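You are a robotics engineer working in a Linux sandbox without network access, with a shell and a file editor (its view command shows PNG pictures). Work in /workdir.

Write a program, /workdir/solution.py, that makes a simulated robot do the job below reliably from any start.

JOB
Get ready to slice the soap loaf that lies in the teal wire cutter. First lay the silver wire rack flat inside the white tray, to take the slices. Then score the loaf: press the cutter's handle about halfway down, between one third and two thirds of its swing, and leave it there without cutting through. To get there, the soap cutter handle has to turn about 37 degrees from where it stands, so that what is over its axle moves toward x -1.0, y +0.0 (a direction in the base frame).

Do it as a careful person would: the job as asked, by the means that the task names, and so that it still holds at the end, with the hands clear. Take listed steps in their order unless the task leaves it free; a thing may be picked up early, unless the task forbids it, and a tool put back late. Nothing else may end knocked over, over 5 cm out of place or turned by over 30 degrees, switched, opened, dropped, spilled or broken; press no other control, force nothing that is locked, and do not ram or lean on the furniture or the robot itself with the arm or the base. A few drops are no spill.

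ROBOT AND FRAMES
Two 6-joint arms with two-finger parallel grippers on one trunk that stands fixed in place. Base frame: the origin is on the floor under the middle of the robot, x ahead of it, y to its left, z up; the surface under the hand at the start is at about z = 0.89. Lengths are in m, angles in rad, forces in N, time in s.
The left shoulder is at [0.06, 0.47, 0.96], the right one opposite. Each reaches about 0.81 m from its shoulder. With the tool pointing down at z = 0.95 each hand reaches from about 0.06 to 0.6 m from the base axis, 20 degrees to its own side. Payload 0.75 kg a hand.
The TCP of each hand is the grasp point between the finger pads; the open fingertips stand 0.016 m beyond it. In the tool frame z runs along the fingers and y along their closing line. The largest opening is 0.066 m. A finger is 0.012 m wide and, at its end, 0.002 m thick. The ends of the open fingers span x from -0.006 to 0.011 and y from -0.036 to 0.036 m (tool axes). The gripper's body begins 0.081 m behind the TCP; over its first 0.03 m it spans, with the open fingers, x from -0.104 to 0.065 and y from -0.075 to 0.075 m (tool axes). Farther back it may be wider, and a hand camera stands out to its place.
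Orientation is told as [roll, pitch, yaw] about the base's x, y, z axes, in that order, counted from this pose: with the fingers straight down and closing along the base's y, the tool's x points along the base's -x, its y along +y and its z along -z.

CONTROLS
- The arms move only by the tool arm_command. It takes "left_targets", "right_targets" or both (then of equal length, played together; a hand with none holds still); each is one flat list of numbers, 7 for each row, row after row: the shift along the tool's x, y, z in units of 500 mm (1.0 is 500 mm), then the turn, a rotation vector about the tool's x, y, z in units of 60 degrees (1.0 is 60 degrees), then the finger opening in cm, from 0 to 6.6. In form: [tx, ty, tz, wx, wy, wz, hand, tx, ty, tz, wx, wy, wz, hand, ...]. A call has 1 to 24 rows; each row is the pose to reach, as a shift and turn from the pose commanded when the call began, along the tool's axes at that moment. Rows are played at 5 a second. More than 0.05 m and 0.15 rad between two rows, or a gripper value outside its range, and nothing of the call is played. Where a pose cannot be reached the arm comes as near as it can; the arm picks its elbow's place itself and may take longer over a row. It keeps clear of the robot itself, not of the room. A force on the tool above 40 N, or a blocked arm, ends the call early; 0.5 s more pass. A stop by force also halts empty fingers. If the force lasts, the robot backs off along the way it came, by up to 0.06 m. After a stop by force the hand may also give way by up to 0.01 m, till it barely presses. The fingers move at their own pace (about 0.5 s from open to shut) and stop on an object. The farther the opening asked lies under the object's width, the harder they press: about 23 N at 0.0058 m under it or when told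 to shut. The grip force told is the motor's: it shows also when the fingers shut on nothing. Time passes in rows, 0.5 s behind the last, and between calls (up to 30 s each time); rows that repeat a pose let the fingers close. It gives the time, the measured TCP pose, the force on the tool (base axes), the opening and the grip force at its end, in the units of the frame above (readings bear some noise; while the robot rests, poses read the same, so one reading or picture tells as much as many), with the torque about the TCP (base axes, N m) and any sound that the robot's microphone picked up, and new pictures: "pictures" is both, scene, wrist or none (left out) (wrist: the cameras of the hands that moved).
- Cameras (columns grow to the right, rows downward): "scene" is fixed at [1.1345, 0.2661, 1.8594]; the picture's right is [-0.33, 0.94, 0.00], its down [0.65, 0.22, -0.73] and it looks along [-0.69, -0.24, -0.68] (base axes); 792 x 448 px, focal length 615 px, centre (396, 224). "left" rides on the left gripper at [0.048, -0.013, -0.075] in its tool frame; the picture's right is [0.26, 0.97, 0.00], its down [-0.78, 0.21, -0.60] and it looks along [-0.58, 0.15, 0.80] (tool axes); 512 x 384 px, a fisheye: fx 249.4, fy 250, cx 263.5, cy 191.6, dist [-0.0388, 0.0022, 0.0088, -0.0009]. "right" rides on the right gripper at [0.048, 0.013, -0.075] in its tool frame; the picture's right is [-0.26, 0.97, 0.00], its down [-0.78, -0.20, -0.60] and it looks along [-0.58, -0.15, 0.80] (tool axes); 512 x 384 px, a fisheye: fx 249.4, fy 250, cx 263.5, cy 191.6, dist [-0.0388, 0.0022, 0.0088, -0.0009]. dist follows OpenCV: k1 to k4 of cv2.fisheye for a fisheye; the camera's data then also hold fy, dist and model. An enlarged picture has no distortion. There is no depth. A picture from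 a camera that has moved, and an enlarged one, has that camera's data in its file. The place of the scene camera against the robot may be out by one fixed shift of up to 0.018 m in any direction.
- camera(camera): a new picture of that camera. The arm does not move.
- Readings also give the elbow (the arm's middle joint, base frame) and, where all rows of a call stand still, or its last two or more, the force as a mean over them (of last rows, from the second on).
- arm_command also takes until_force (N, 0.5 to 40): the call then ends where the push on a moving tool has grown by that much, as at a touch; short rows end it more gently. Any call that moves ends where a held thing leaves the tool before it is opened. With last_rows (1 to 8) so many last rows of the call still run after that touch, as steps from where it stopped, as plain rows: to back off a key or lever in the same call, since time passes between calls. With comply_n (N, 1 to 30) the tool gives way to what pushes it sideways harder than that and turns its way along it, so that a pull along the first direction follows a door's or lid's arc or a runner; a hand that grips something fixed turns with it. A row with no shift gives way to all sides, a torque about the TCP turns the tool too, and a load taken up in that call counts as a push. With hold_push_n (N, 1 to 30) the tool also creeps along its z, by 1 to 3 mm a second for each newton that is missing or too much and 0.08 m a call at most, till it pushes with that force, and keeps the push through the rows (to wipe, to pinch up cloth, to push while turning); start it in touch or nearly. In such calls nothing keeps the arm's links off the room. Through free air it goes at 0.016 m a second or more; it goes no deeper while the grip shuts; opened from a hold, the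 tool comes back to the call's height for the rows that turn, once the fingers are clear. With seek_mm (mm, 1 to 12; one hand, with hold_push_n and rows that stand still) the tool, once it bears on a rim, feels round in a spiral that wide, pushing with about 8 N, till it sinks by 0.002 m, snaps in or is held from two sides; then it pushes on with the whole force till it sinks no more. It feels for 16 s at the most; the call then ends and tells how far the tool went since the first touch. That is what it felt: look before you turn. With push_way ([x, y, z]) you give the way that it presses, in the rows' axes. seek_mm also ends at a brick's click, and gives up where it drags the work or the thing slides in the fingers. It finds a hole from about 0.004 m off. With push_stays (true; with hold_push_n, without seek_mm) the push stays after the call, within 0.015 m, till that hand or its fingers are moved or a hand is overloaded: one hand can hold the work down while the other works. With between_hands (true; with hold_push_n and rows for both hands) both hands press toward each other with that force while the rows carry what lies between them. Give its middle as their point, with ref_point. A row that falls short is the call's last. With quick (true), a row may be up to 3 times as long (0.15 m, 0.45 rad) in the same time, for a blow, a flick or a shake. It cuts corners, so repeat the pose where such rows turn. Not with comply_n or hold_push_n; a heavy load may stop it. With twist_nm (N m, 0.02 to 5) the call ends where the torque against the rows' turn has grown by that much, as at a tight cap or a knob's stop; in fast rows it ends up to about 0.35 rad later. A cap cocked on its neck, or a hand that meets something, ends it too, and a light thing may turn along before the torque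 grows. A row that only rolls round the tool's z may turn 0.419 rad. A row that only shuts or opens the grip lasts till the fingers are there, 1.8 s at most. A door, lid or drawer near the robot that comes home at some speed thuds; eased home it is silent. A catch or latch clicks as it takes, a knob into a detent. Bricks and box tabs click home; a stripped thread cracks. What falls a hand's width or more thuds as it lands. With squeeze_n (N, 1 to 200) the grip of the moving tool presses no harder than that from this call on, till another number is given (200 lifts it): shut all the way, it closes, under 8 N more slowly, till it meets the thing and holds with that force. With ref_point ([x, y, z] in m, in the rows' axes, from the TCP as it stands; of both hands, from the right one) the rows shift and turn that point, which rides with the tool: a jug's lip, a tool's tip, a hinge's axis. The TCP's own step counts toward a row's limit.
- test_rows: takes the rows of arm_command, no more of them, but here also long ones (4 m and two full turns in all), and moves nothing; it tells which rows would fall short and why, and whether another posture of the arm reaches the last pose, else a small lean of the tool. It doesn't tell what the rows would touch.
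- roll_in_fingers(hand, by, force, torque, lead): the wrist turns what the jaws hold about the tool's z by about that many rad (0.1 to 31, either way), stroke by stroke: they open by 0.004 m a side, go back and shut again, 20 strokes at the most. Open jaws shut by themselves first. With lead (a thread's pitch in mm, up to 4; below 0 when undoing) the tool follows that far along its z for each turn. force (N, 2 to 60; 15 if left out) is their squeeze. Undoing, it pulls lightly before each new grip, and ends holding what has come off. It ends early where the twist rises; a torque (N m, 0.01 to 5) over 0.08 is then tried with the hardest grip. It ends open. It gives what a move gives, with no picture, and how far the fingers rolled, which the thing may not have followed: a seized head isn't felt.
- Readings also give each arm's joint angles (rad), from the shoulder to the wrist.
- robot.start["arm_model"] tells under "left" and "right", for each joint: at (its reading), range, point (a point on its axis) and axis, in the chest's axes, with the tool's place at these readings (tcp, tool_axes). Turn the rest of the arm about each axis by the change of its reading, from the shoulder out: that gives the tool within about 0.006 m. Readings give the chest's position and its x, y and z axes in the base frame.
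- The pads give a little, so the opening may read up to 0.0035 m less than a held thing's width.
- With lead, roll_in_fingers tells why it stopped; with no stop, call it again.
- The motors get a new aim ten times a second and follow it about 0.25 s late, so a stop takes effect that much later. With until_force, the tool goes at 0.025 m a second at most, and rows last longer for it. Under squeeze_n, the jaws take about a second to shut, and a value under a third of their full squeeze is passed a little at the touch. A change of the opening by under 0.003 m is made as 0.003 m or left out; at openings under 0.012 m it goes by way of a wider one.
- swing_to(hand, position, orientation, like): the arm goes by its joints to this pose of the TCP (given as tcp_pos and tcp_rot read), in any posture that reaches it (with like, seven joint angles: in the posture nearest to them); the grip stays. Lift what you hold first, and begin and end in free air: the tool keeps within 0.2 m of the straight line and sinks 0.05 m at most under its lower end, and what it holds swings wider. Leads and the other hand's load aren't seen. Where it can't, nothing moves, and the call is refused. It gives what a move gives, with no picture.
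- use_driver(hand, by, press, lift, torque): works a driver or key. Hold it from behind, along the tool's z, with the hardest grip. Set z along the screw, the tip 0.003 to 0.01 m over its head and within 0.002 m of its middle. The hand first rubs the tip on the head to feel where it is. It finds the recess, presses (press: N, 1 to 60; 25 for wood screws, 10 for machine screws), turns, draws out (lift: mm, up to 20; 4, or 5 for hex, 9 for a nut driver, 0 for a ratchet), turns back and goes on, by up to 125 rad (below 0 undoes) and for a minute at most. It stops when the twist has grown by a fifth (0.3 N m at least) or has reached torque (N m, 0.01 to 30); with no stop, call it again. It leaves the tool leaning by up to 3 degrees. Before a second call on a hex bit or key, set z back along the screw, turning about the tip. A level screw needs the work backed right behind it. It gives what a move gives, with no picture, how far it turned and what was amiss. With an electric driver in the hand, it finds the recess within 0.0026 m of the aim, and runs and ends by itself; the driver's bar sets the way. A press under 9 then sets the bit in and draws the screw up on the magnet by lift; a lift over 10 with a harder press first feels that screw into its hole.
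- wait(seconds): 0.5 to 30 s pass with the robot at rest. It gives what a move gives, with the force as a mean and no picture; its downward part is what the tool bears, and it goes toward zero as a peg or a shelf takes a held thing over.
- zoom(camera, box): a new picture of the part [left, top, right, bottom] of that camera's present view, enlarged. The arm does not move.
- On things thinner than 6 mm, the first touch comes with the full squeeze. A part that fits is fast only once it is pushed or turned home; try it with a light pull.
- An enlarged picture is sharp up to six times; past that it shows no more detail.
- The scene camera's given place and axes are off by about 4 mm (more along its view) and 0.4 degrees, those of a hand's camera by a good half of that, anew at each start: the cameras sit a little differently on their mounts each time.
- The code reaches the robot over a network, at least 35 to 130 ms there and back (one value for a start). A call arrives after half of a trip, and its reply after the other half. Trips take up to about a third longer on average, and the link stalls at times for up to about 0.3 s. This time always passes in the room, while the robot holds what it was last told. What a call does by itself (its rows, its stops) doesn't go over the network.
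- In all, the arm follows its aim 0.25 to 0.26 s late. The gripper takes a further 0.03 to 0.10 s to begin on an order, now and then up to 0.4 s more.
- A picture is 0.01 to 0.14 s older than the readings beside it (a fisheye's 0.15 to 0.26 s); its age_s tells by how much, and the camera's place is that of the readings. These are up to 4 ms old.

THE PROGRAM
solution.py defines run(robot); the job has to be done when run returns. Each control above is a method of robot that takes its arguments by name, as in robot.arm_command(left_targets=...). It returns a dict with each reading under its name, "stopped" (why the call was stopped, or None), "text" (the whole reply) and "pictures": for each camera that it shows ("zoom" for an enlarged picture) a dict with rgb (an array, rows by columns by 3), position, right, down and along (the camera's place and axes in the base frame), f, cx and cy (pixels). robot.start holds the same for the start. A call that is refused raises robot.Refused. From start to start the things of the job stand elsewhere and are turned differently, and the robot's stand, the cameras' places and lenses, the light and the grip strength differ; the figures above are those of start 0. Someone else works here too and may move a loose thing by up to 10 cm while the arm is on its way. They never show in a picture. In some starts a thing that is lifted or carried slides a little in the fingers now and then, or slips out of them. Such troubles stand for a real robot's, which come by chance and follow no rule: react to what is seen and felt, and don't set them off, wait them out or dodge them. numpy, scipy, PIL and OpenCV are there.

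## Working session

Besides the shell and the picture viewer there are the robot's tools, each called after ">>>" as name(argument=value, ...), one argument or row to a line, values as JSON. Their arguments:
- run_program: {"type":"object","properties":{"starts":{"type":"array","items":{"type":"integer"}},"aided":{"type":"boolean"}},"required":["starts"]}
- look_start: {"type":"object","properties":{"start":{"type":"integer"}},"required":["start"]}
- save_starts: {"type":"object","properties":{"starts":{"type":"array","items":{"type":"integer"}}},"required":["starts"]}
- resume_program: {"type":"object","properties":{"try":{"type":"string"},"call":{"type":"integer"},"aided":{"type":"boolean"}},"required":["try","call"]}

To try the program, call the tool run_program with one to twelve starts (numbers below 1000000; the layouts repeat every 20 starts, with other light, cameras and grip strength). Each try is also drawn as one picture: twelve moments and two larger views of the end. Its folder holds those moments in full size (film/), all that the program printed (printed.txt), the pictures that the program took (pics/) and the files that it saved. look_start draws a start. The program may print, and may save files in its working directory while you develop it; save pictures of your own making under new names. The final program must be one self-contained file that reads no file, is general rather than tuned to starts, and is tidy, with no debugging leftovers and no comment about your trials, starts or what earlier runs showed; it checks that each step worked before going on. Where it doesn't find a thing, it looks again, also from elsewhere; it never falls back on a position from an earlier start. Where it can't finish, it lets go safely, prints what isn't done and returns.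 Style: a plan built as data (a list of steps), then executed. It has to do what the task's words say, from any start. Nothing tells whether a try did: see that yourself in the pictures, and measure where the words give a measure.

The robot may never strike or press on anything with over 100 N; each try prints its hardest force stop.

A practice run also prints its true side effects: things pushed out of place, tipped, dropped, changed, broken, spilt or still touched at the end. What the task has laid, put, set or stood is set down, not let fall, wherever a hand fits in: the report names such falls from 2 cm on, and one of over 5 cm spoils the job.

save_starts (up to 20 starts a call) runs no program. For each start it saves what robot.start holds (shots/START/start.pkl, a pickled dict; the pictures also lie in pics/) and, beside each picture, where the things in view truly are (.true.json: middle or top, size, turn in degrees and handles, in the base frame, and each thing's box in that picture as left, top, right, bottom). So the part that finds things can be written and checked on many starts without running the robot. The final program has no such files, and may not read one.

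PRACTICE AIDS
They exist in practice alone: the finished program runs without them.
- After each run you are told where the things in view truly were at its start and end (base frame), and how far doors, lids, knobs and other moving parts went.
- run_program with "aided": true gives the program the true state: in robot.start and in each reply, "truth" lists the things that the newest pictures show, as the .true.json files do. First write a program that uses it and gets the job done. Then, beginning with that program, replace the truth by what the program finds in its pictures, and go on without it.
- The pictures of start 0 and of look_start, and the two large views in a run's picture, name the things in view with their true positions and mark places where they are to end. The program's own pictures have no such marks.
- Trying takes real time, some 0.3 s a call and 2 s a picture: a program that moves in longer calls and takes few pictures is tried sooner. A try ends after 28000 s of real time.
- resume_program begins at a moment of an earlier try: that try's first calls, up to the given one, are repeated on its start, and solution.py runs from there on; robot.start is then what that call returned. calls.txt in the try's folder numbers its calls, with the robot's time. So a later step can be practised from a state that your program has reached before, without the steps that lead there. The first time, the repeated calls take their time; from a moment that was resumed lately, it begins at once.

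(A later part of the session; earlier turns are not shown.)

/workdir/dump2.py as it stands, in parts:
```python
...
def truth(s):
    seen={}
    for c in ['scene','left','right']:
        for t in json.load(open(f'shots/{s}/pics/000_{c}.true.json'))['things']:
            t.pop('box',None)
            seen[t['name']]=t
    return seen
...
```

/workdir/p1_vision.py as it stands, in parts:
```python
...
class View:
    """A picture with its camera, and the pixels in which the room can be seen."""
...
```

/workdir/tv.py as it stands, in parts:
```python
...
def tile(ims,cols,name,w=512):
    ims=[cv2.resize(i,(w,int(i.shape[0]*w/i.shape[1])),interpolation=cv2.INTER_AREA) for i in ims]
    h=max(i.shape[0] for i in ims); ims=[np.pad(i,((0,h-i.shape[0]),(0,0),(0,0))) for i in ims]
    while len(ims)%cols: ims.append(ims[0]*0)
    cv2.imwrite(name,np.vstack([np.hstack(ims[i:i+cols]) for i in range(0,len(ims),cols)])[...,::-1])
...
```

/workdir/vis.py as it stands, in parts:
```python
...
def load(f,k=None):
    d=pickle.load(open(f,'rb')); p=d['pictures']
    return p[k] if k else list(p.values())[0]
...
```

```bash
cd /workdir && ls runs runs/006_start0 runs/006_start0/pics && cat runs/006_start0/log.txt && cat runs/006_start5/log.txt && cat tv.py dump2.py mos.py t6.py
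```

```text
runs:
002_start0
003_start13
004_start13
005_start0
005_start13
006_start0
006_start5

runs/006_start0:
calls.txt
film
film.png
log.txt
pics
printed.txt
solution.py

runs/006_start0/pics:
000_left.json
000_left.png
000_right.json
000_right.png
000_scene.json
000_scene.png
001_scene.json
001_scene.png
002_zoom.json
002_zoom.png
005_right.json
005_right.png
007_right.json
007_right.png
010_right.json
010_right.png
012_right.json
012_right.png
015_right.json
015_right.png
017_right.json
017_right.png
020_right.json
020_right.png
021_zoom.json
021_zoom.png
022_zoom.json
022_zoom.png
025_right.json
025_right.png
027_right.json
027_right.png
030_right.json
030_right.png
032_right.json
032_right.png
036_right.json
036_right.png
== survey
survey [0.6607 -0.2699 0.9104 rpy [  0.    0.  -98.7]] [0.4070 -0.2443 0.9110 rpy [ 0.  -0.  90.4]] {'tool': (0.99, [3.2, -0.4, 1.3]), 'rack': (107.9, 118, 17.9), 'tray': ([9.7, 5.0, 13.5, 14.9], 0.94)}
== reach_over_rack
plan (-1, 0, -6, 7, -1, 0.067)
  t=9.1 aim [ 0.586 -0.273  1.02 ] off [-1.  0. -1.] [-1.  0.  0.] d=0.589 F=[-32.3, -10.9, -12.2] w=0.066 
rack [0.6574 -0.2674 0.9155 rpy [  2.9  -0.  -98. ]] (91.4, 97, 16.3)
plan (-1, 0, 0, 7, -1, 0.07)
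  t=12.0 aim [ 0.592 -0.262  0.992] off [-1. -1. -1.] [-0.  1.  0.] d=0.588 F=[-24.8, -10.8, -7.1] w=0.066 
rack [0.6554 -0.2672 0.9152 rpy [  2.9   0.1 -97.5]] (86.9, 91, 15.3)
plan (-1, 0, 0, 7, -1, 0.07)
== enter_rack
  t=15.9 aim [ 0.605 -0.257  0.951] off [ 2. -1.  3.] [-0. -0. -0.] d=0.587 F=[6.4, 2.2, 7.0] w=0.0371 
rack [0.6544 -0.2665 0.9140 rpy [  2.9  -0.2 -97.6]] (68.2, 71, 11.4)
   miss [-3.9  4.1 13.7] lean [  0.  -7. -83.]
  t=19.5 aim [ 0.604 -0.252  0.937] off [ 1. -2. -2.] [-1.  0. -0.] d=0.583 F=[1.8, 0.8, 2.7] w=0.0371 
rack [0.6530 -0.2660 0.9138 rpy [  3.1  -0.1 -97.5]] (57.8, 61, 10.5)
   miss [-1.2 -0.2  1.4] lean [  0.  -6. -84.]
  t=23.4 aim [ 0.609 -0.252  0.914] off [ 1. -0.  3.] [-0. -0.  0.] d=0.581 F=[-1.0, 0.5, 3.8] w=0.0371 
rack [0.6515 -0.2672 0.9138 rpy [  2.8   0.2 -97.4]] (52.8, 55, 8.7)
   miss [2.9 1.6 4.8] lean [  0.  -7. -83.]
  t=26.8 aim [ 0.609 -0.252  0.909] off [ 1. -0.  1.] [-0. -0.  0.] d=0.579 F=[9.8, 4.6, 7.9] w=0.0371 
rack [0.6524 -0.2684 0.9141 rpy [  2.7   0.3 -97.5]] (47.4, 49, 7.0)
   miss [ 4.1 -0.4 -1.6] lean [  1.  -7. -83.]
== pinch_rack
  t=30.6 aim [ 0.609 -0.252  0.909] off [-0. -0.  1.] [-0.  0.  0.] d=0.579 F=[-21.5, -9.3, -0.5] w=0.0207 
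rack [0.6524 -0.2650 0.9126 rpy [  3.4   0.4 -97.2]] (41.4, 44, 5.7)
pinched 0.0207 0.024697058874879295 [0.0044 -0.0448 0.0037 rpy [173.7  -0.8   0. ]]
offset [-0.0087  0.0049  0.    ] [0.6611 -0.2699 0.9104 rpy [  0.    0.  -98.9]] [0.4067 -0.2474 0.9110 rpy [ 0.  -0.  90.6]] {'tool': (0.99, [3.2, -0.4, 1.3]), 'rack': (93.7, 118, 12.4), 'tray': ([2.9, 6.9, 8.2, 14.9], 0.74), 'plan': (-1, 0, 0, 7, -1, 0.07)}
== carry_rack
  t=36.2 aim [ 0.601 -0.253  0.947] off [ -0.  -2. -21.] [-1.  2. -0.] d=0.584 F=[-12.0, -6.2, -8.8] w=0.0207 
rack [0.6443 -0.2683 0.9287 rpy [  1.8  -0.7 -97.6]] (39.6, 43, 5.8)
   slid [ 0.2  0.3 -1.3] [ 0.3 -0.2  0.5] 0.0207
  t=39.5 aim [ 0.596 -0.253  0.961] off [ -1.  -2. -25.] [-1.  3. -0.] d=0.585 F=[-9.2, -3.9, -9.0] w=0.0207 
rack [0.6394 -0.2670 0.9375 rpy [  1.1  -0.9 -97. ]] (38.7, 43, 5.8)
   slid [ 0.3 -0.1  0.2] [ 0.1 -0.3 -0.2] 0.0207
  t=43.5 aim [ 0.507 -0.235  0.961] off [  1.   0. -19.] [-1.  2. -0.] d=0.519 F=[22.8, 13.4, 0.7] w=0.0207 
rack [0.5526 -0.2452 0.9437 rpy [  1.5  -1.  -93.9]] (39.6, 43, 5.8)
   slid [ 0.2 -0.3  0.2] [ 0.1 -0.2 -0.2] 0.0207
  t=48.3 aim [ 0.353 -0.238  0.961] off [  0.  -1. -10.] [-2.  1. -0.] d=0.404 F=[13.7, 11.3, 0.7] w=0.0207 
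rack [0.3966 -0.2445 0.9573 rpy [  0.8   1.7 -88. ]] (34.2, 42, 5.9)
   slid [-1.   1.6 -3.8] [-1.4 -3.1 -1.1] 0.0207
== lay_rack
  t=52.1 aim [ 0.356 -0.237  0.915] off [1. 1. 3.] [-0. -0.  0.] d=0.385 F=[2.6, 1.7, 6.0] w=0.0207 
  t=54.0 aim [ 0.356 -0.237  0.898] off [ 3.  2. 14.] [ 0. -1. -0.] d=0.379 F=[1.4, 2.6, 27.0] w=0.0207 
rack [0.4032 -0.2486 0.9163 rpy [  2.4   1.6 -89.4]] (38.7, 39, 4.9)
   slid [ 7.1 -0.7  3.6] [-0.9  2.3  1. ] 0.0207
  t=57.1 aim [ 0.356 -0.237  0.888] off [ 5.  3. 25.] [ 1. -2.  0.] d=0.375 F=[0.2, 0.8, 2.1] w=0.0207 stopped in row 4 (right hand): the force on the tool passed its limit at 48 N (the readings are from after the stop); the commanded pose is now the measured one
== survey
survey [0.7095 -0.1531 0.9105 rpy [ -0.  -0. -53.]] [0.3929 -0.2098 0.9110 rpy [ 0.  -0.  91.2]] {'tool': (0.93, [-3.3, -1.6, -1.7]), 'rack': (103.6, 118, 20.4), 'tray': ([9.3, 7.0, 13.9, 11.8], 0.98)}
== reach_over_rack
plan (-1, 0, 6, 31, -1, 0.031)
  t=9.3 aim [ 0.588 -0.193  1.049] off [-2.  1.  2.] [-1.  0. -0.] d=0.577 F=[-9.7, -5.7, -1.7] w=0.0659 
  t=11.3 aim [ 0.644 -0.189  1.018] off [-0.  1. -4.] [-1.  0.  0.] d=0.590 F=[-28.6, -13.0, -8.6] w=0.0659 
rack [0.7065 -0.1484 0.9083 rpy [ -1.1   0.4 -54.8]] (90.5, 98, 14.2)
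plan (-1, 0, 12, 31, -1, 0.027)
  t=14.4 aim [ 0.643 -0.174  0.987] off [ 1. -2.  1.] [-0. -0. -0.] d=0.586 F=[5.4, 1.9, 6.9] w=0.0659 
rack [0.7074 -0.1486 0.9090 rpy [ -0.8   0.2 -54.9]] (93.7, 100, 15.5)
plan (-1, 0, 9, 31, -1, 0.029)
== enter_rack
  t=18.5 aim [ 0.652 -0.175  0.936] off [1. 2. 2.] [-0. -0.  0.] d=0.578 F=[3.7, 3.4, 5.9] w=0.0329 
rack [0.7069 -0.1468 0.9092 rpy [ -1.   -0.  -54.7]] (74.1, 77, 12.7)
   miss [ 1.1  3.  13.5] lean [  8. -31. -58.]
  t=21.9 aim [ 0.658 -0.175  0.923] off [-0.  0.  2.] [-0. -0.  0.] d=0.579 F=[-4.6, -0.6, 3.7] w=0.0329 
rack [0.7067 -0.1459 0.9094 rpy [ -0.9  -0.2 -55.1]] (70.0, 73, 11.2)
   miss [-1.8 -2.3  7.2] lean [  8. -31. -58.]
  t=25.6 aim [ 0.662 -0.171  0.917] off [-1. -2. -1.] [-1.  0.  0.] d=0.584 F=[-27.4, -14.8, -3.2] w=0.0329 
rack [0.7072 -0.1455 0.9095 rpy [ -0.8  -0.  -54.7]] (66.8, 71, 10.9)
   miss [-1.  -3.5 -1.2] lean [  8. -30. -58.]
  t=28.9 aim [ 0.663 -0.169  0.92 ] off [ 1. -3. -2.] [-1.  0. -0.] d=0.586 F=[-28.3, -15.5, -3.3] w=0.0329 
rack [0.7069 -0.1456 0.9096 rpy [ -0.9  -0.2 -55. ]] (66.6, 70, 11.3)
   miss [-1.8 -0.  -1.9] lean [  8. -31. -58.]
  t=32.4 aim [ 0.665 -0.166  0.915] off [ 1. -4. -2.] [-1.  0. -0.] d=0.588 F=[-28.5, -15.3, -3.0] w=0.0329 
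rack [0.7075 -0.1453 0.9093 rpy [ -0.8   0.1 -54.6]] (63.5, 68, 10.8)
   miss [-0.6 -0.4 -0.1] lean [  8. -30. -58.]
== pinch_rack
  t=36.0 aim [ 0.665 -0.166  0.915] off [ 3. -3.  1.] [-0. -0. -0.] d=0.588 F=[-15.3, -9.3, 1.2] w=0.0192 
rack [0.7081 -0.1447 0.9112 rpy [ -2.8   0.2 -54.7]] (53.8, 59, 8.9)
pinched 0.0192 0.02173767719334817 [0.0009 -0.0370 0.0294 rpy [147.1  -9.7   0.1]]
offset [-0.0012  0.0082  0.    ] [0.7092 -0.1528 0.9105 rpy [ -0.  -0. -53.]] [0.3925 -0.2115 0.9110 rpy [-0.  -0.  90.6]] {'tool': (0.93, [-3.3, -1.6, -1.7]), 'rack': (93.5, 118, 19.7), 'tray': ([5.6, 8.5, 10.1, 14.6], 0.92), 'plan': (-1, 0, 9, 31, -1, 0.029)}
== carry_rack
  t=41.6 aim [ 0.657 -0.17   0.956] off [  3.  -1. -15.] [-1.  1. -0.] d=0.590 F=[0.3, -0.4, -1.5] w=0.0148 
rack [0.6845 -0.1482 0.9324 rpy [  6.8  -2.1 -57.8]] (32.4, 56, 3.8)
   slid [-8.1 12.7 -5.4] [10.4  2.9  2.2] 0.0148
  t=45.0 aim [ 0.631 -0.191  0.979] off [  4.   3. -10.] [-1. -0.  1.] d=0.603 F=[10.3, 5.7, 3.5] w=0.0019 
from p1_vision import *
import pickle,time,glob,sys
from dump2 import truth
def draw(view,pose,O=RACK,sup=None,scale=1):
    im=view.rgb.copy(); im[view.clear==0]=im[view.clear==0]//2+np.array([60,0,0],'u1')
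    if pose is not None:
      for i,p in enumerate(view.project(pose(O.points))):
        c=(0,255,0) if sup is None or sup[i]>0.4 else (255,0,0)
        for q in p[::6]: cv2.circle(im,tuple(np.clip(q*8,-1e5,1e5).astype(int).tolist()),8,c,-1,cv2.LINE_AA,3)
    return im
def tile(ims,cols,name,w=512):
    ims=[cv2.resize(i,(w,int(i.shape[0]*w/i.shape[1])),interpolation=cv2.INTER_AREA) for i in ims]
    h=max(i.shape[0] for i in ims); ims=[np.pad(i,((0,h-i.shape[0]),(0,0),(0,0))) for i in ims]
    while len(ims)%cols: ims.append(ims[0]*0)
    cv2.imwrite(name,np.vstack([np.hstack(ims[i:i+cols]) for i in range(0,len(ims),cols)])[...,::-1])
def mount(s,h='right'):
    st=pickle.load(open(f'shots/{s}/start.pkl','rb'))
    return Pose(st[h+'_tcp_pos'],Rotation.from_euler('xyz',st[h+'_tcp_rot']).as_matrix()@np.diag([-1.,1,-1])).inverse()@View(st['pictures'][h]).pose
import json,pickle
def truth(s):
    seen={}
    for c in ['scene','left','right']:
        for t in json.load(open(f'shots/{s}/pics/000_{c}.true.json'))['things']:
            t.pop('box',None)
            seen[t['name']]=t
    return seen
if __name__=='__main__':
  names=set()
  for s in range(20):
    T=truth(s); names|=set(T)
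    r=T['wire drying rack']; t=T['white drying tray']; h=T['soap cutter handle']
    print(s,'rack',r['centre'][:2],r['yaw'],'tray',t['top'][:2],t['yaw'],'piv',h['pivot'],h['axis'],h['now'],'bottle',T.get('alcohol spray bottle',{}).get('centre'))
  print(names)
import sys
from PIL import Image
# mos.py out cols cellwidth files...
out,cols,w=sys.argv[1],int(sys.argv[2]),int(sys.argv[3])
ims=[Image.open(f).convert('RGB') for f in sys.argv[4:]]
ims=[i.resize((w,int(i.height*w/i.width)),Image.LANCZOS) for i in ims]
h=max(i.height for i in ims); rows=(len(ims)+cols-1)//cols
W=Image.new('RGB',(w*cols,h*rows))
for k,i in enumerate(ims): W.paste(i,((k%cols)*w,(k//cols)*h))
W.save(out)
from solution import *
import pickle,time
from dump2 import truth
class Rb: pass
for s in range(20):
    rb=Rb(); rb.start=pickle.load(open(f'shots/{s}/start.pkl','rb')); a=Arm(rb,'right'); T=truth(s); r=T['wire drying rack']; tr=T['white drying tray']
    t=time.time(); p=plan_pinch(a,Pose.flat(*r['centre'][:2],RACK_Z,np.radians(r['yaw'])),Pose.flat(*tr['top'][:2],RACK_Z,np.radians(tr['yaw'])))
    print(s,p and DEBUG['plan'],round(time.time()-t,1),end=' | ')
```

View /workdir/start0/pics/000_scene.png

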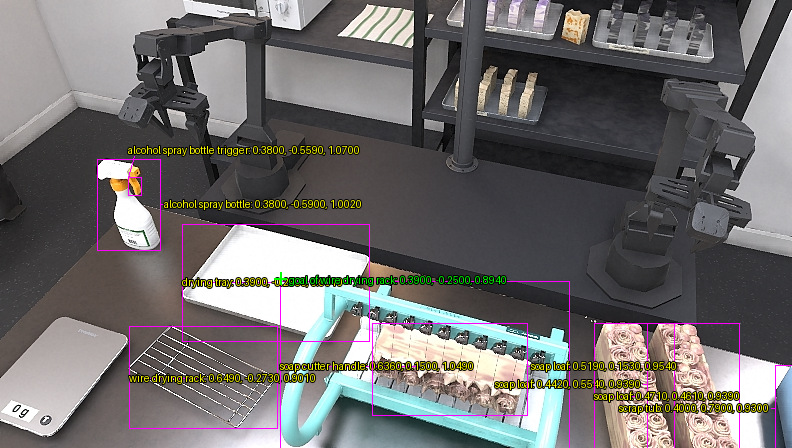

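```bash
cd /workdir && python dump2.py && python mos.py m0.png 4 480 $(for s in $(seq 0 19); do echo shots/$s/pics/000_scene.png; done) && ls runs/004_start13 runs/004_start13/pics && python -c "
from dump2 import truth
import json
T=truth(13)
for k,v in T.items(): print(k,json.dumps(v)[:600])
"
```

```text
0 rack [0.649, -0.273] -99.0 tray [0.39, -0.25] 90.0 piv [0.6, 0.15, 0.931] [0.0, 1.0, 0.0] 74.0 bottle [0.38, -0.59, 1.002]
1 rack [0.697, -0.253] -92.0 tray [0.39, -0.3] 90.0 piv [0.6, 0.1, 0.931] [0.0, 1.0, 0.0] 74.0 bottle [0.38, -0.64, 1.002]
2 rack [0.676, -0.294] -82.0 tray [0.39, -0.3] 90.0 piv [0.6, 0.1, 0.931] [0.0, 1.0, 0.0] 74.0 bottle [0.38, -0.64, 1.002]
3 rack [0.635, -0.175] 84.0 tray [0.376, -0.272] -94.0 piv [0.6, 0.2, 0.931] [0.0, 1.0, 0.0] 74.0 bottle [0.38, -0.54, 1.002]
4 rack [0.669, -0.308] 84.0 tray [0.4, -0.337] -108.0 piv [0.6, 0.1, 0.931] [0.0, 1.0, 0.0] 74.0 bottle [0.38, -0.64, 1.002]
5 rack [0.706, -0.147] -53.0 tray [0.39, -0.2] 90.0 piv [0.6, 0.2, 0.931] [0.0, 1.0, 0.0] 74.0 bottle [0.38, -0.54, 1.002]
6 rack [0.661, -0.229] -23.0 tray [0.383, -0.183] 92.0 piv [0.6, 0.25, 0.931] [0.0, 1.0, 0.0] 74.0 bottle [0.38, -0.49, 1.002]
7 rack [0.652, -0.292] 101.0 tray [0.422, -0.295] 88.0 piv [0.6, 0.1, 0.931] [0.0, 1.0, 0.0] 74.0 bottle [0.38, -0.64, 1.002]
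8 rack [0.654, -0.24] -126.0 tray [0.39, -0.25] 90.0 piv [0.6, 0.15, 0.931] [0.0, 1.0, 0.0] 74.0 bottle [0.38, -0.59, 1.002]
9 rack [0.634, -0.316] -118.0 tray [0.39, -0.3] 90.0 piv [0.6, 0.1, 0.931] [0.0, 1.0, 0.0] 74.0 bottle [0.38, -0.64, 1.002]
10 rack [0.592, -0.219] -96.0 tray [0.363, -0.239] 96.0 piv [0.6, 0.15, 0.931] [0.0, 1.0, 0.0] 74.0 bottle [0.38, -0.59, 1.002]
11 rack [0.663, -0.086] -176.0 tray [0.39, -0.2] 90.0 piv [0.6, 0.2, 0.931] [0.0, 1.0, 0.0] 74.0 bottle [0.38, -0.54, 1.002]
12 rack [0.652, -0.235] 150.0 tray [0.359, -0.305] -85.0 piv [0.6, 0.1, 0.931] [0.0, 1.0, 0.0] 74.0 bottle [0.38, -0.64, 1.002]
13 rack [0.684, -0.299] -22.0 tray [0.39, -0.3] 90.0 piv [0.6, 0.1, 0.931] [0.0, 1.0, 0.0] 74.0 bottle [0.38, -0.64, 1.002]
14 rack [0.61, -0.25] -104.0 tray [0.369, -0.334] -87.0 piv [0.6, 0.1, 0.931] [0.0, 1.0, 0.0] 74.0 bottle [0.38, -0.64, 1.002]
15 rack [0.7, -0.302] -48.0 tray [0.39, -0.3] 90.0 piv [0.6, 0.1, 0.931] [0.0, 1.0, 0.0] 74.0 bottle [0.38, -0.64, 1.002]
16 rack [0.659, -0.358] -163.0 tray [0.355, -0.321] 88.0 piv [0.6, 0.1, 0.931] [0.0, 1.0, 0.0] 74.0 bottle [0.38, -0.64, 1.002]
17 rack [0.676, -0.22] -103.0 tray [0.378, -0.295] 79.0 piv [0.6, 0.15, 0.931] [0.0, 1.0, 0.0] 74.0 bottle [0.38, -0.59, 1.002]
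18 rack [0.672, -0.217] -151.0 tray [0.371, -0.223] -98.0 piv [0.6, 0.2, 0.931] [0.0, 1.0, 0.0] 74.0 bottle [0.38, -0.54, 1.002]
19 rack [0.668, -0.293] -76.0 tray [0.39, -0.3] 90.0 piv [0.6, 0.1, 0.931] [0.0, 1.0, 0.0] 74.0 bottle [0.38, -0.64, 1.002]
{'fourth wire peg', 'sixth wire peg', 'tenth wire peg', 'eleventh wire peg', 'fifth wire peg', 'alcohol spray bottle', 'soap loaf', 'white drying tray', 'soap cutter handle', 'scrap tub', 'third wire peg', 'wire soap cutter', 'alcohol spray bottle trigger', 'seventh wire peg', 'ninth wire peg', 'drying tray', 'eighth wire peg', 'wire drying rack'}
runs/004_start13:
01_spre.pkl
02_lpre.pkl
03_spre2.pkl
04_lpre2.pkl
05_sat.pkl
06_lat.pkl
07_sgrip.pkl
08_lgrip.pkl
09_send.pkl
10_lend.pkl
11_soff.pkl
12_loff.pkl
13_saway.pkl
14_laway.pkl
calls.txt
film
film.png
pics
printed.txt
solution.py

runs/004_start13/pics:
000_left.json
000_left.png
000_right.json
000_right.png
000_scene.json
000_scene.png
002_scene.json
002_scene.png
003_left.json
003_left.png
005_scene.json
005_scene.png
006_left.json
006_left.png
008_scene.json
008_scene.png
009_left.json
009_left.png
011_scene.json
011_scene.png
012_left.json
012_left.png
014_scene.json
014_scene.png
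016_scene.json
016_scene.png
018_scene.json
018_scene.png
020_scene.json
020_scene.png
022_scene.json
022_scene.png
024_scene.json
024_scene.png
025_scene.json
025_scene.png
026_left.json
026_left.png
029_scene.json
029_scene.png
030_left.json
030_left.png
032_scene.json
032_scene.png
033_left.json
033_left.png
wire drying rack {"name": "wire drying rack", "centre": [0.684, -0.299, 0.901], "size": [0.253, 0.114, 0.022], "yaw": -22.0, "tilt": 0, "foot_top_z": [0.89, 0.912]}
white drying tray {"name": "white drying tray", "top": [0.39, -0.3, 0.894], "size": [0.318, 0.218], "yaw": 90.0}
soap cutter handle {"name": "soap cutter handle", "centre": [0.636, 0.1, 1.049], "handles": [[0.599, 0.1, 1.185]], "moves": "turns", "axis": [0.0, 1.0, 0.0], "pivot": [0.6, 0.1, 0.931], "now": 74.0, "shut_open": [0.0, 74.0]}
alcohol spray bottle trigger {"name": "alcohol spray bottle trigger", "centre": [0.38, -0.609, 1.07], "handles": [[0.38, -0.603, 1.065]], "moves": "turns", "axis": [-1.0, 0.0, 0.0], "pivot": [0.38, -0.614, 1.093], "now": -0.0, "shut_open": [0.0, 20.0]}
soap loaf {"name": "soap loaf", "centre": [0.471, 0.411, 0.939], "size": [0.256, 0.063, 0.098], "yaw": -166.0, "tilt": 0, "foot_top_z": [0.89, 0.987]}
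alcohol spray bottle {"name": "alcohol spray bottle", "centre": [0.38, -0.64, 1.002], "size": [0.099, 0.052, 0.225], "yaw": -90.0, "tilt": 0, "foot_top_z": [0.89, 1.115]}
drying tray {"name": "drying tray", "centre": [0.39, -0.3, 0.901], "size": [0.33, 0.23, 0.022], "yaw": 90.0, "tilt": 0, "foot_top_z": [0.89, 0.912]}
tenth wire peg {"name": "tenth wire peg", "centre": [0.559, 0.22, 1.138], "handles": [[0.559, 0.22, 1.138]], "moves": "turns", "axis": [0.28, 0.0, -0.96], "pivot": [0.563, 0.22, 1.123], "now": -0.0, "shut_open": [0.0, 360.0]}
scrap tub {"name": "scrap tub", "centre": [0.4, 0.74, 0.93], "size": [0.15, 0.15, 0.08], "yaw": 93.0, "tilt": 0, "foot_top_z": [0.89, 0.97]}
seventh wire peg {"name": "seventh wire peg", "centre": [0.559, 0.134, 1.138], "handles": [[0.559, 0.134, 1.138]], "moves": "turns", "axis": [0.28, 0.0, -0.96], "pivot": [0.563, 0.134, 1.123], "now": -0.0, "shut_open": [0.0, 360.0]}
sixth wire peg {"name": "sixth wire peg", "centre": [0.559, 0.105, 1.138], "handles": [[0.559, 0.106, 1.138]], "moves": "turns", "axis": [0.28, 0.0, -0.96], "pivot": [0.563, 0.106, 1.123], "now": 0.0, "shut_open": [0.0, 360.0]}
```

View /workdir/m0.png

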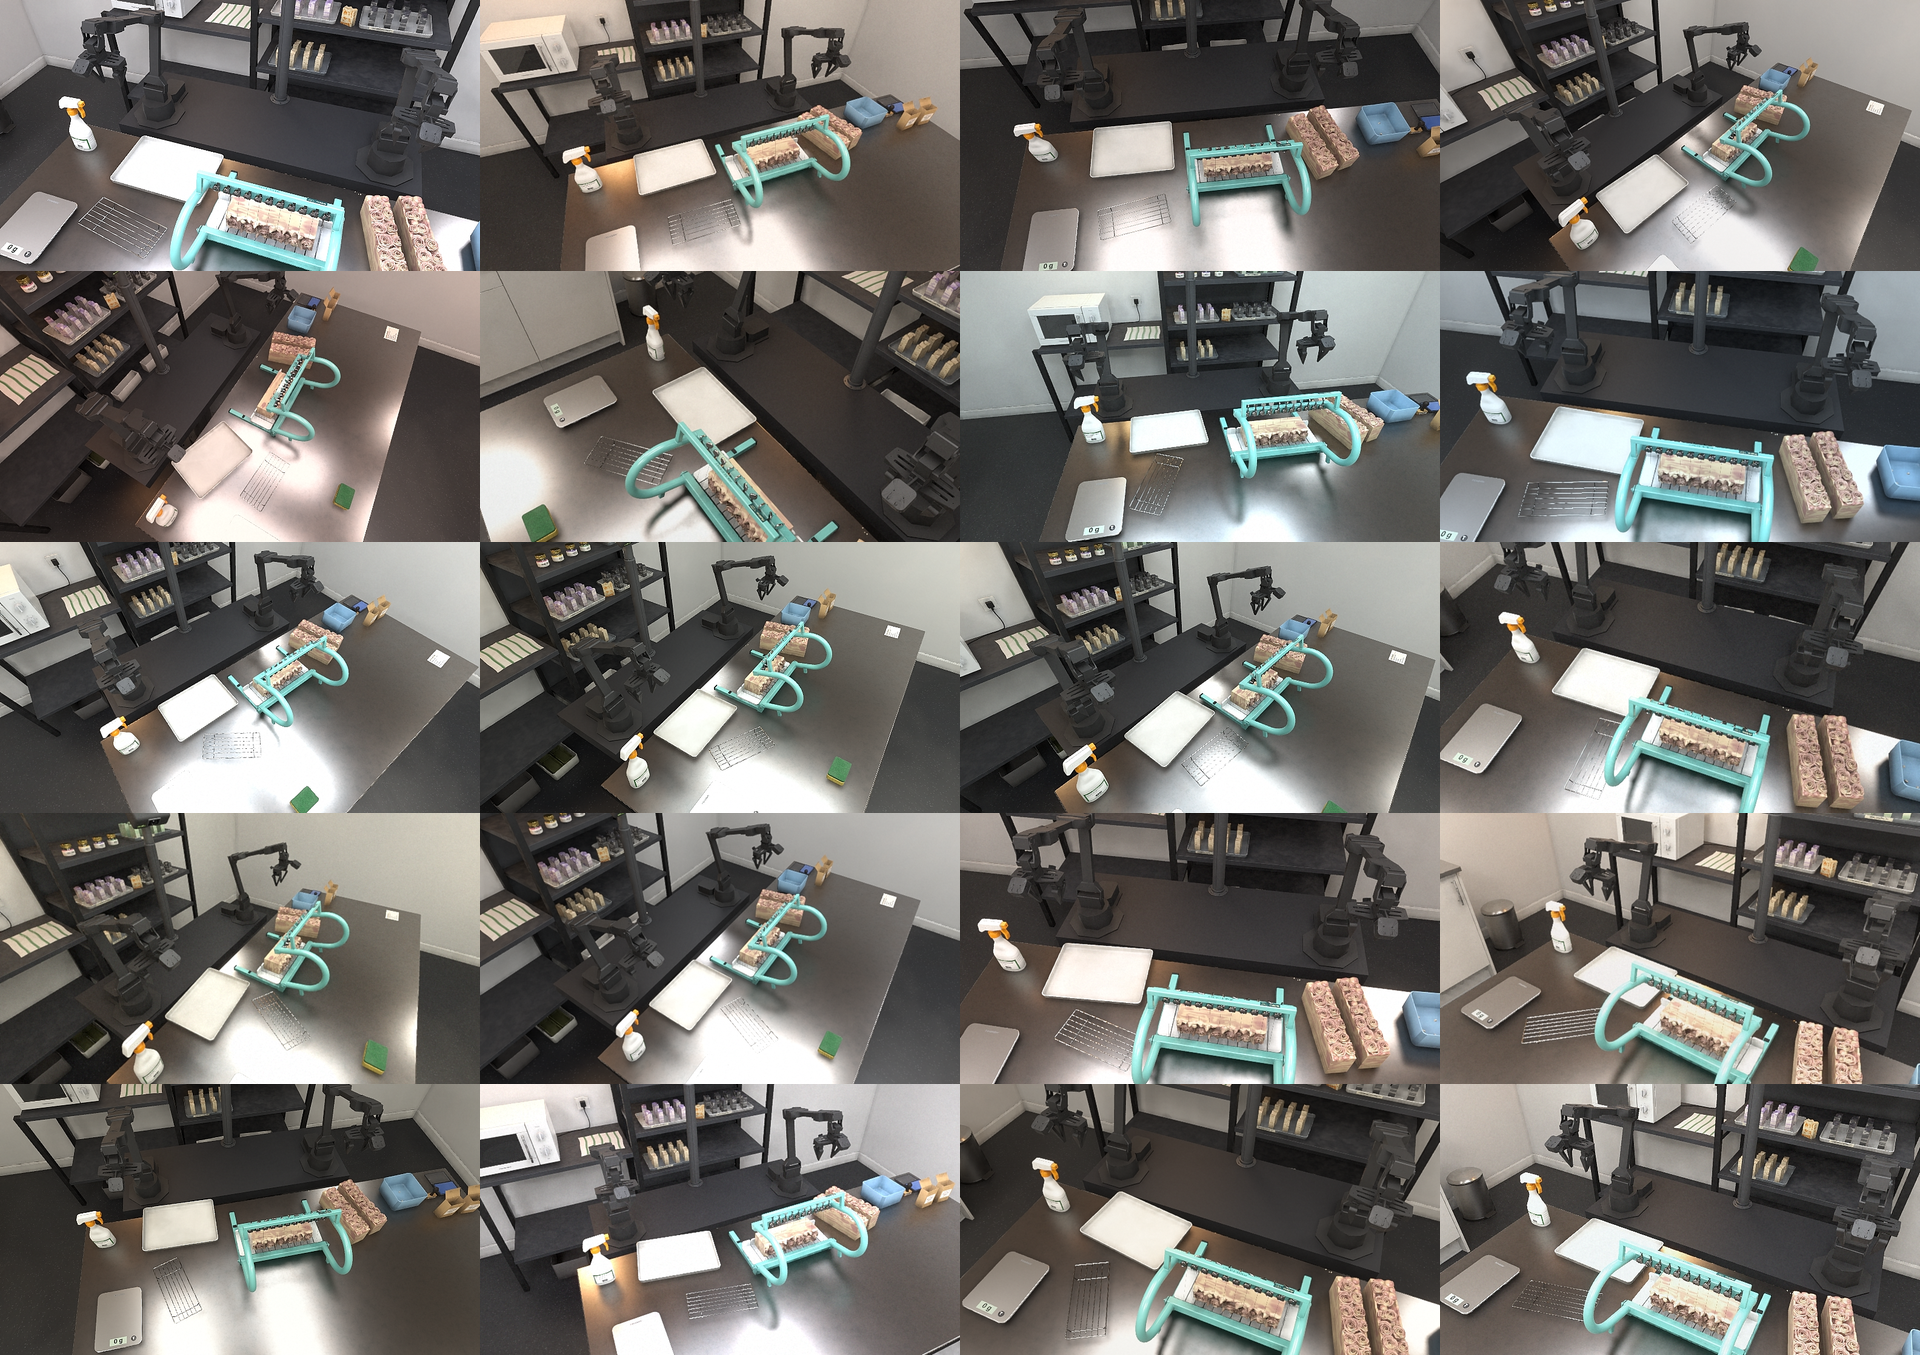

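```bash
cd /workdir && python mos.py m0.png 3 640 runs/002_start0/pics/002_zoom.png runs/002_start0/pics/019_left.png runs/002_start0/pics/021_left.png runs/004_start13/pics/003_left.png runs/004_start13/pics/006_left.png runs/004_start13/pics/009_left.png runs/004_start13/pics/026_left.png runs/004_start13/pics/030_left.png runs/004_start13/pics/033_left.png; cat runs/004_start13/solution.py | head -90; cat carve.py | head -50
```

```text
import sys; sys.path.insert(0,'/workdir')
from lib import *
def run(robot):
    l=Arm(robot,'left')
    h=T(robot.start,'soap cutter handle'); piv=np.array(h['pivot']); H=np.array(h['handles'][0])+[0,0.06,0]
    a_,b_=np.radians([50,25])
    z=np.array([np.sin(a_)*np.cos(b_),-np.sin(b_),-np.cos(a_)*np.cos(b_)])
    R=axes(z,[np.cos(a_),0,np.sin(a_)])
    def shot(n):
        s=robot.camera(camera='scene'); keep('s'+n,s); print('handle',T(s,'soap cutter handle')); keep('l'+n,robot.camera(camera='left'))
    l.move(H-0.12*z,R,hold=2); shot('pre')
    l.move(H-0.05*z,R,hold=2); shot('pre2')
    l.move(H,R,g=0.05,step=0.015,hold=2); shot('at')
    l.move(g=0,hold=4); shot('grip')
    piv[1]=H[1]
    for k in range(1,7):
        p=piv+Rot.from_rotvec([0,-np.radians(6.5*k),0]).apply(H-piv)
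        l.move(p,step=0.01,hold=1); 
        s=robot.camera(camera='scene'); print('handle',T(s,'soap cutter handle')['now'],T(s,'soap cutter handle')['handles'])
        if l.last['stopped']: print(l.last['text']); break
    shot('end')
    l.move(g=0.05,hold=4)
    l.move(l.p-0.08*z,hold=1); shot('off')
    l.move([0.3,0.47,1.16],rot(0,0,0)); shot('away')
from vis import *; from lib import rot
def mount(st,h):
    p=st['pictures'][h]; R=rot(*st[h+'_tcp_rot']); t=np.array(st[h+'_tcp_pos'])
    return dict(position=R.T@(p['position']-t),right=R.T@p['right'],down=R.T@p['down'],along=R.T@p['along'])
for s in (0,13,5):
    st=pickle.load(open(f'shots/{s}/start.pkl','rb')); print(mount(st,'right'),{k:st['pictures']['right'][k] for k in('f','cx','cy')})
st=pickle.load(open(f'shots/0/start.pkl','rb')); M=mount(st,'right')
ims=[]
for f,w in [('07',0.066),('10',0.0401),('09',0.0)]:
    p=load(f'runs/002_start0/{f}_r.pkl'); im=(255*(p['rgb']/255.)**0.6).astype('u1')
    ims.append(cv2.resize(im[90:384,0:512],None,fx=1.5,fy=1.5))
    for x in range(0,512,50): cv2.putText(ims[-1],str(x),(int(x*1.5),12),0,0.4,(255,0,0)); cv2.line(ims[-1],(int(x*1.5),0),(int(x*1.5),440),(255,0,0))
    for y in range(100,384,50): cv2.putText(ims[-1],str(y),(0,int((y-90)*1.5)),0,0.4,(255,0,0)); cv2.line(ims[-1],(0,int((y-90)*1.5)),(768,int((y-90)*1.5)),(255,0,0))
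cv2.imwrite('a.png',np.hstack(ims[:2])[...,::-1])
```

View /workdir/m0.png

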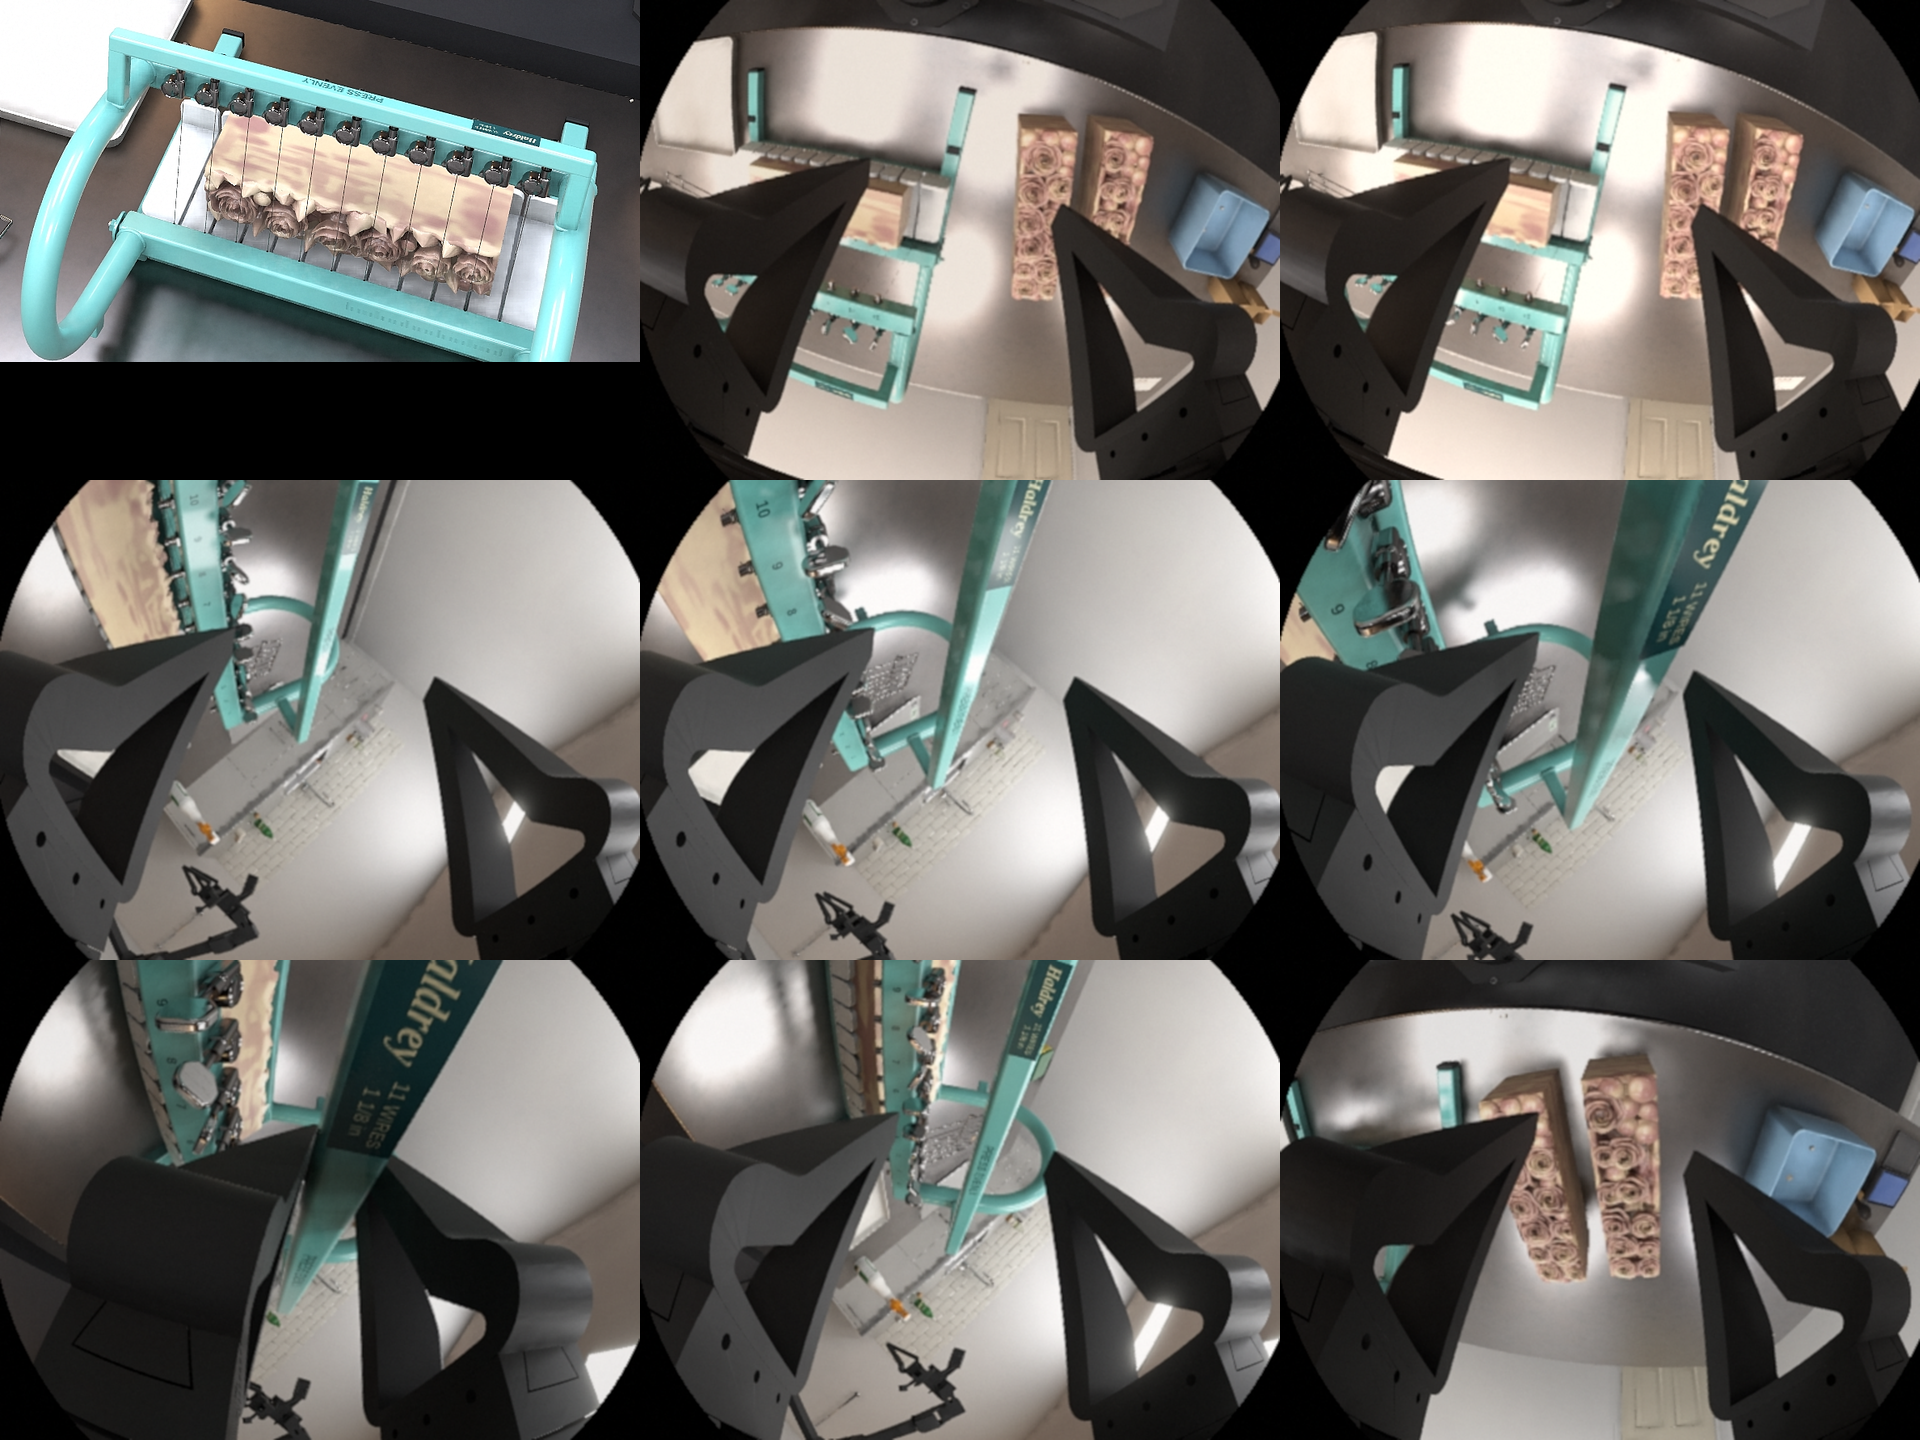

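```bash
cd /workdir && cat > t7.py <<'EOF'
from tv import *
import json
def teal(view):
    r,g,b=np.moveaxis(cv2.GaussianBlur(view.rgb.astype(np.float32),(0,0),0.6),-1,0)
    return (g-r>0.13*g+4)&(b-r>0.45*(g-r))&(b-r<1.45*(g-r))
def loadpic(f):
    d=json.load(open(f[:-4]+'.json')); d['rgb']=cv2.imread(f)[...,::-1]; return d
if __name__=='__main__':
  ims=[]
  for s in range(20):
    v=View(pickle.load(open(f'shots/{s}/start.pkl','rb'))['pictures']['scene']); m=teal(v)
    im=v.rgb//3; im[m]=v.rgb[m]; ims.append(im)
  for f in ['002_start0/pics/002_zoom','002_start0/pics/019_left','004_start13/pics/003_left','004_start13/pics/006_left','004_start13/pics/009_left','004_start13/pics/030_left','004_start13/pics/025_scene','004_start13/pics/032_scene']:
    v=View(loadpic('runs/'+f+'.png')); m=teal(v)
    im=v.rgb//3; im[m]=v.rgb[m]; ims.append(cv2.resize(im,(792,448)))
  tile(ims,5,'m0.png',396)
EOF
cat runs/004_start13/pics/003_left.json; python t7.py
```

```text
{"position": [0.468, 0.2841, 1.2749], "right": [0.7094, 0.227, 0.6673], "down": [-0.5267, -0.4585, 0.7158], "along": [0.4684, -0.8593, -0.2057], "f": 249.4, "cx": 263.5, "cy": 191.6, "fy": 250.0, "dist": [-0.0388, 0.0022, 0.0088, -0.0009], "model": "fisheye", "age_s": 0.181}
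```

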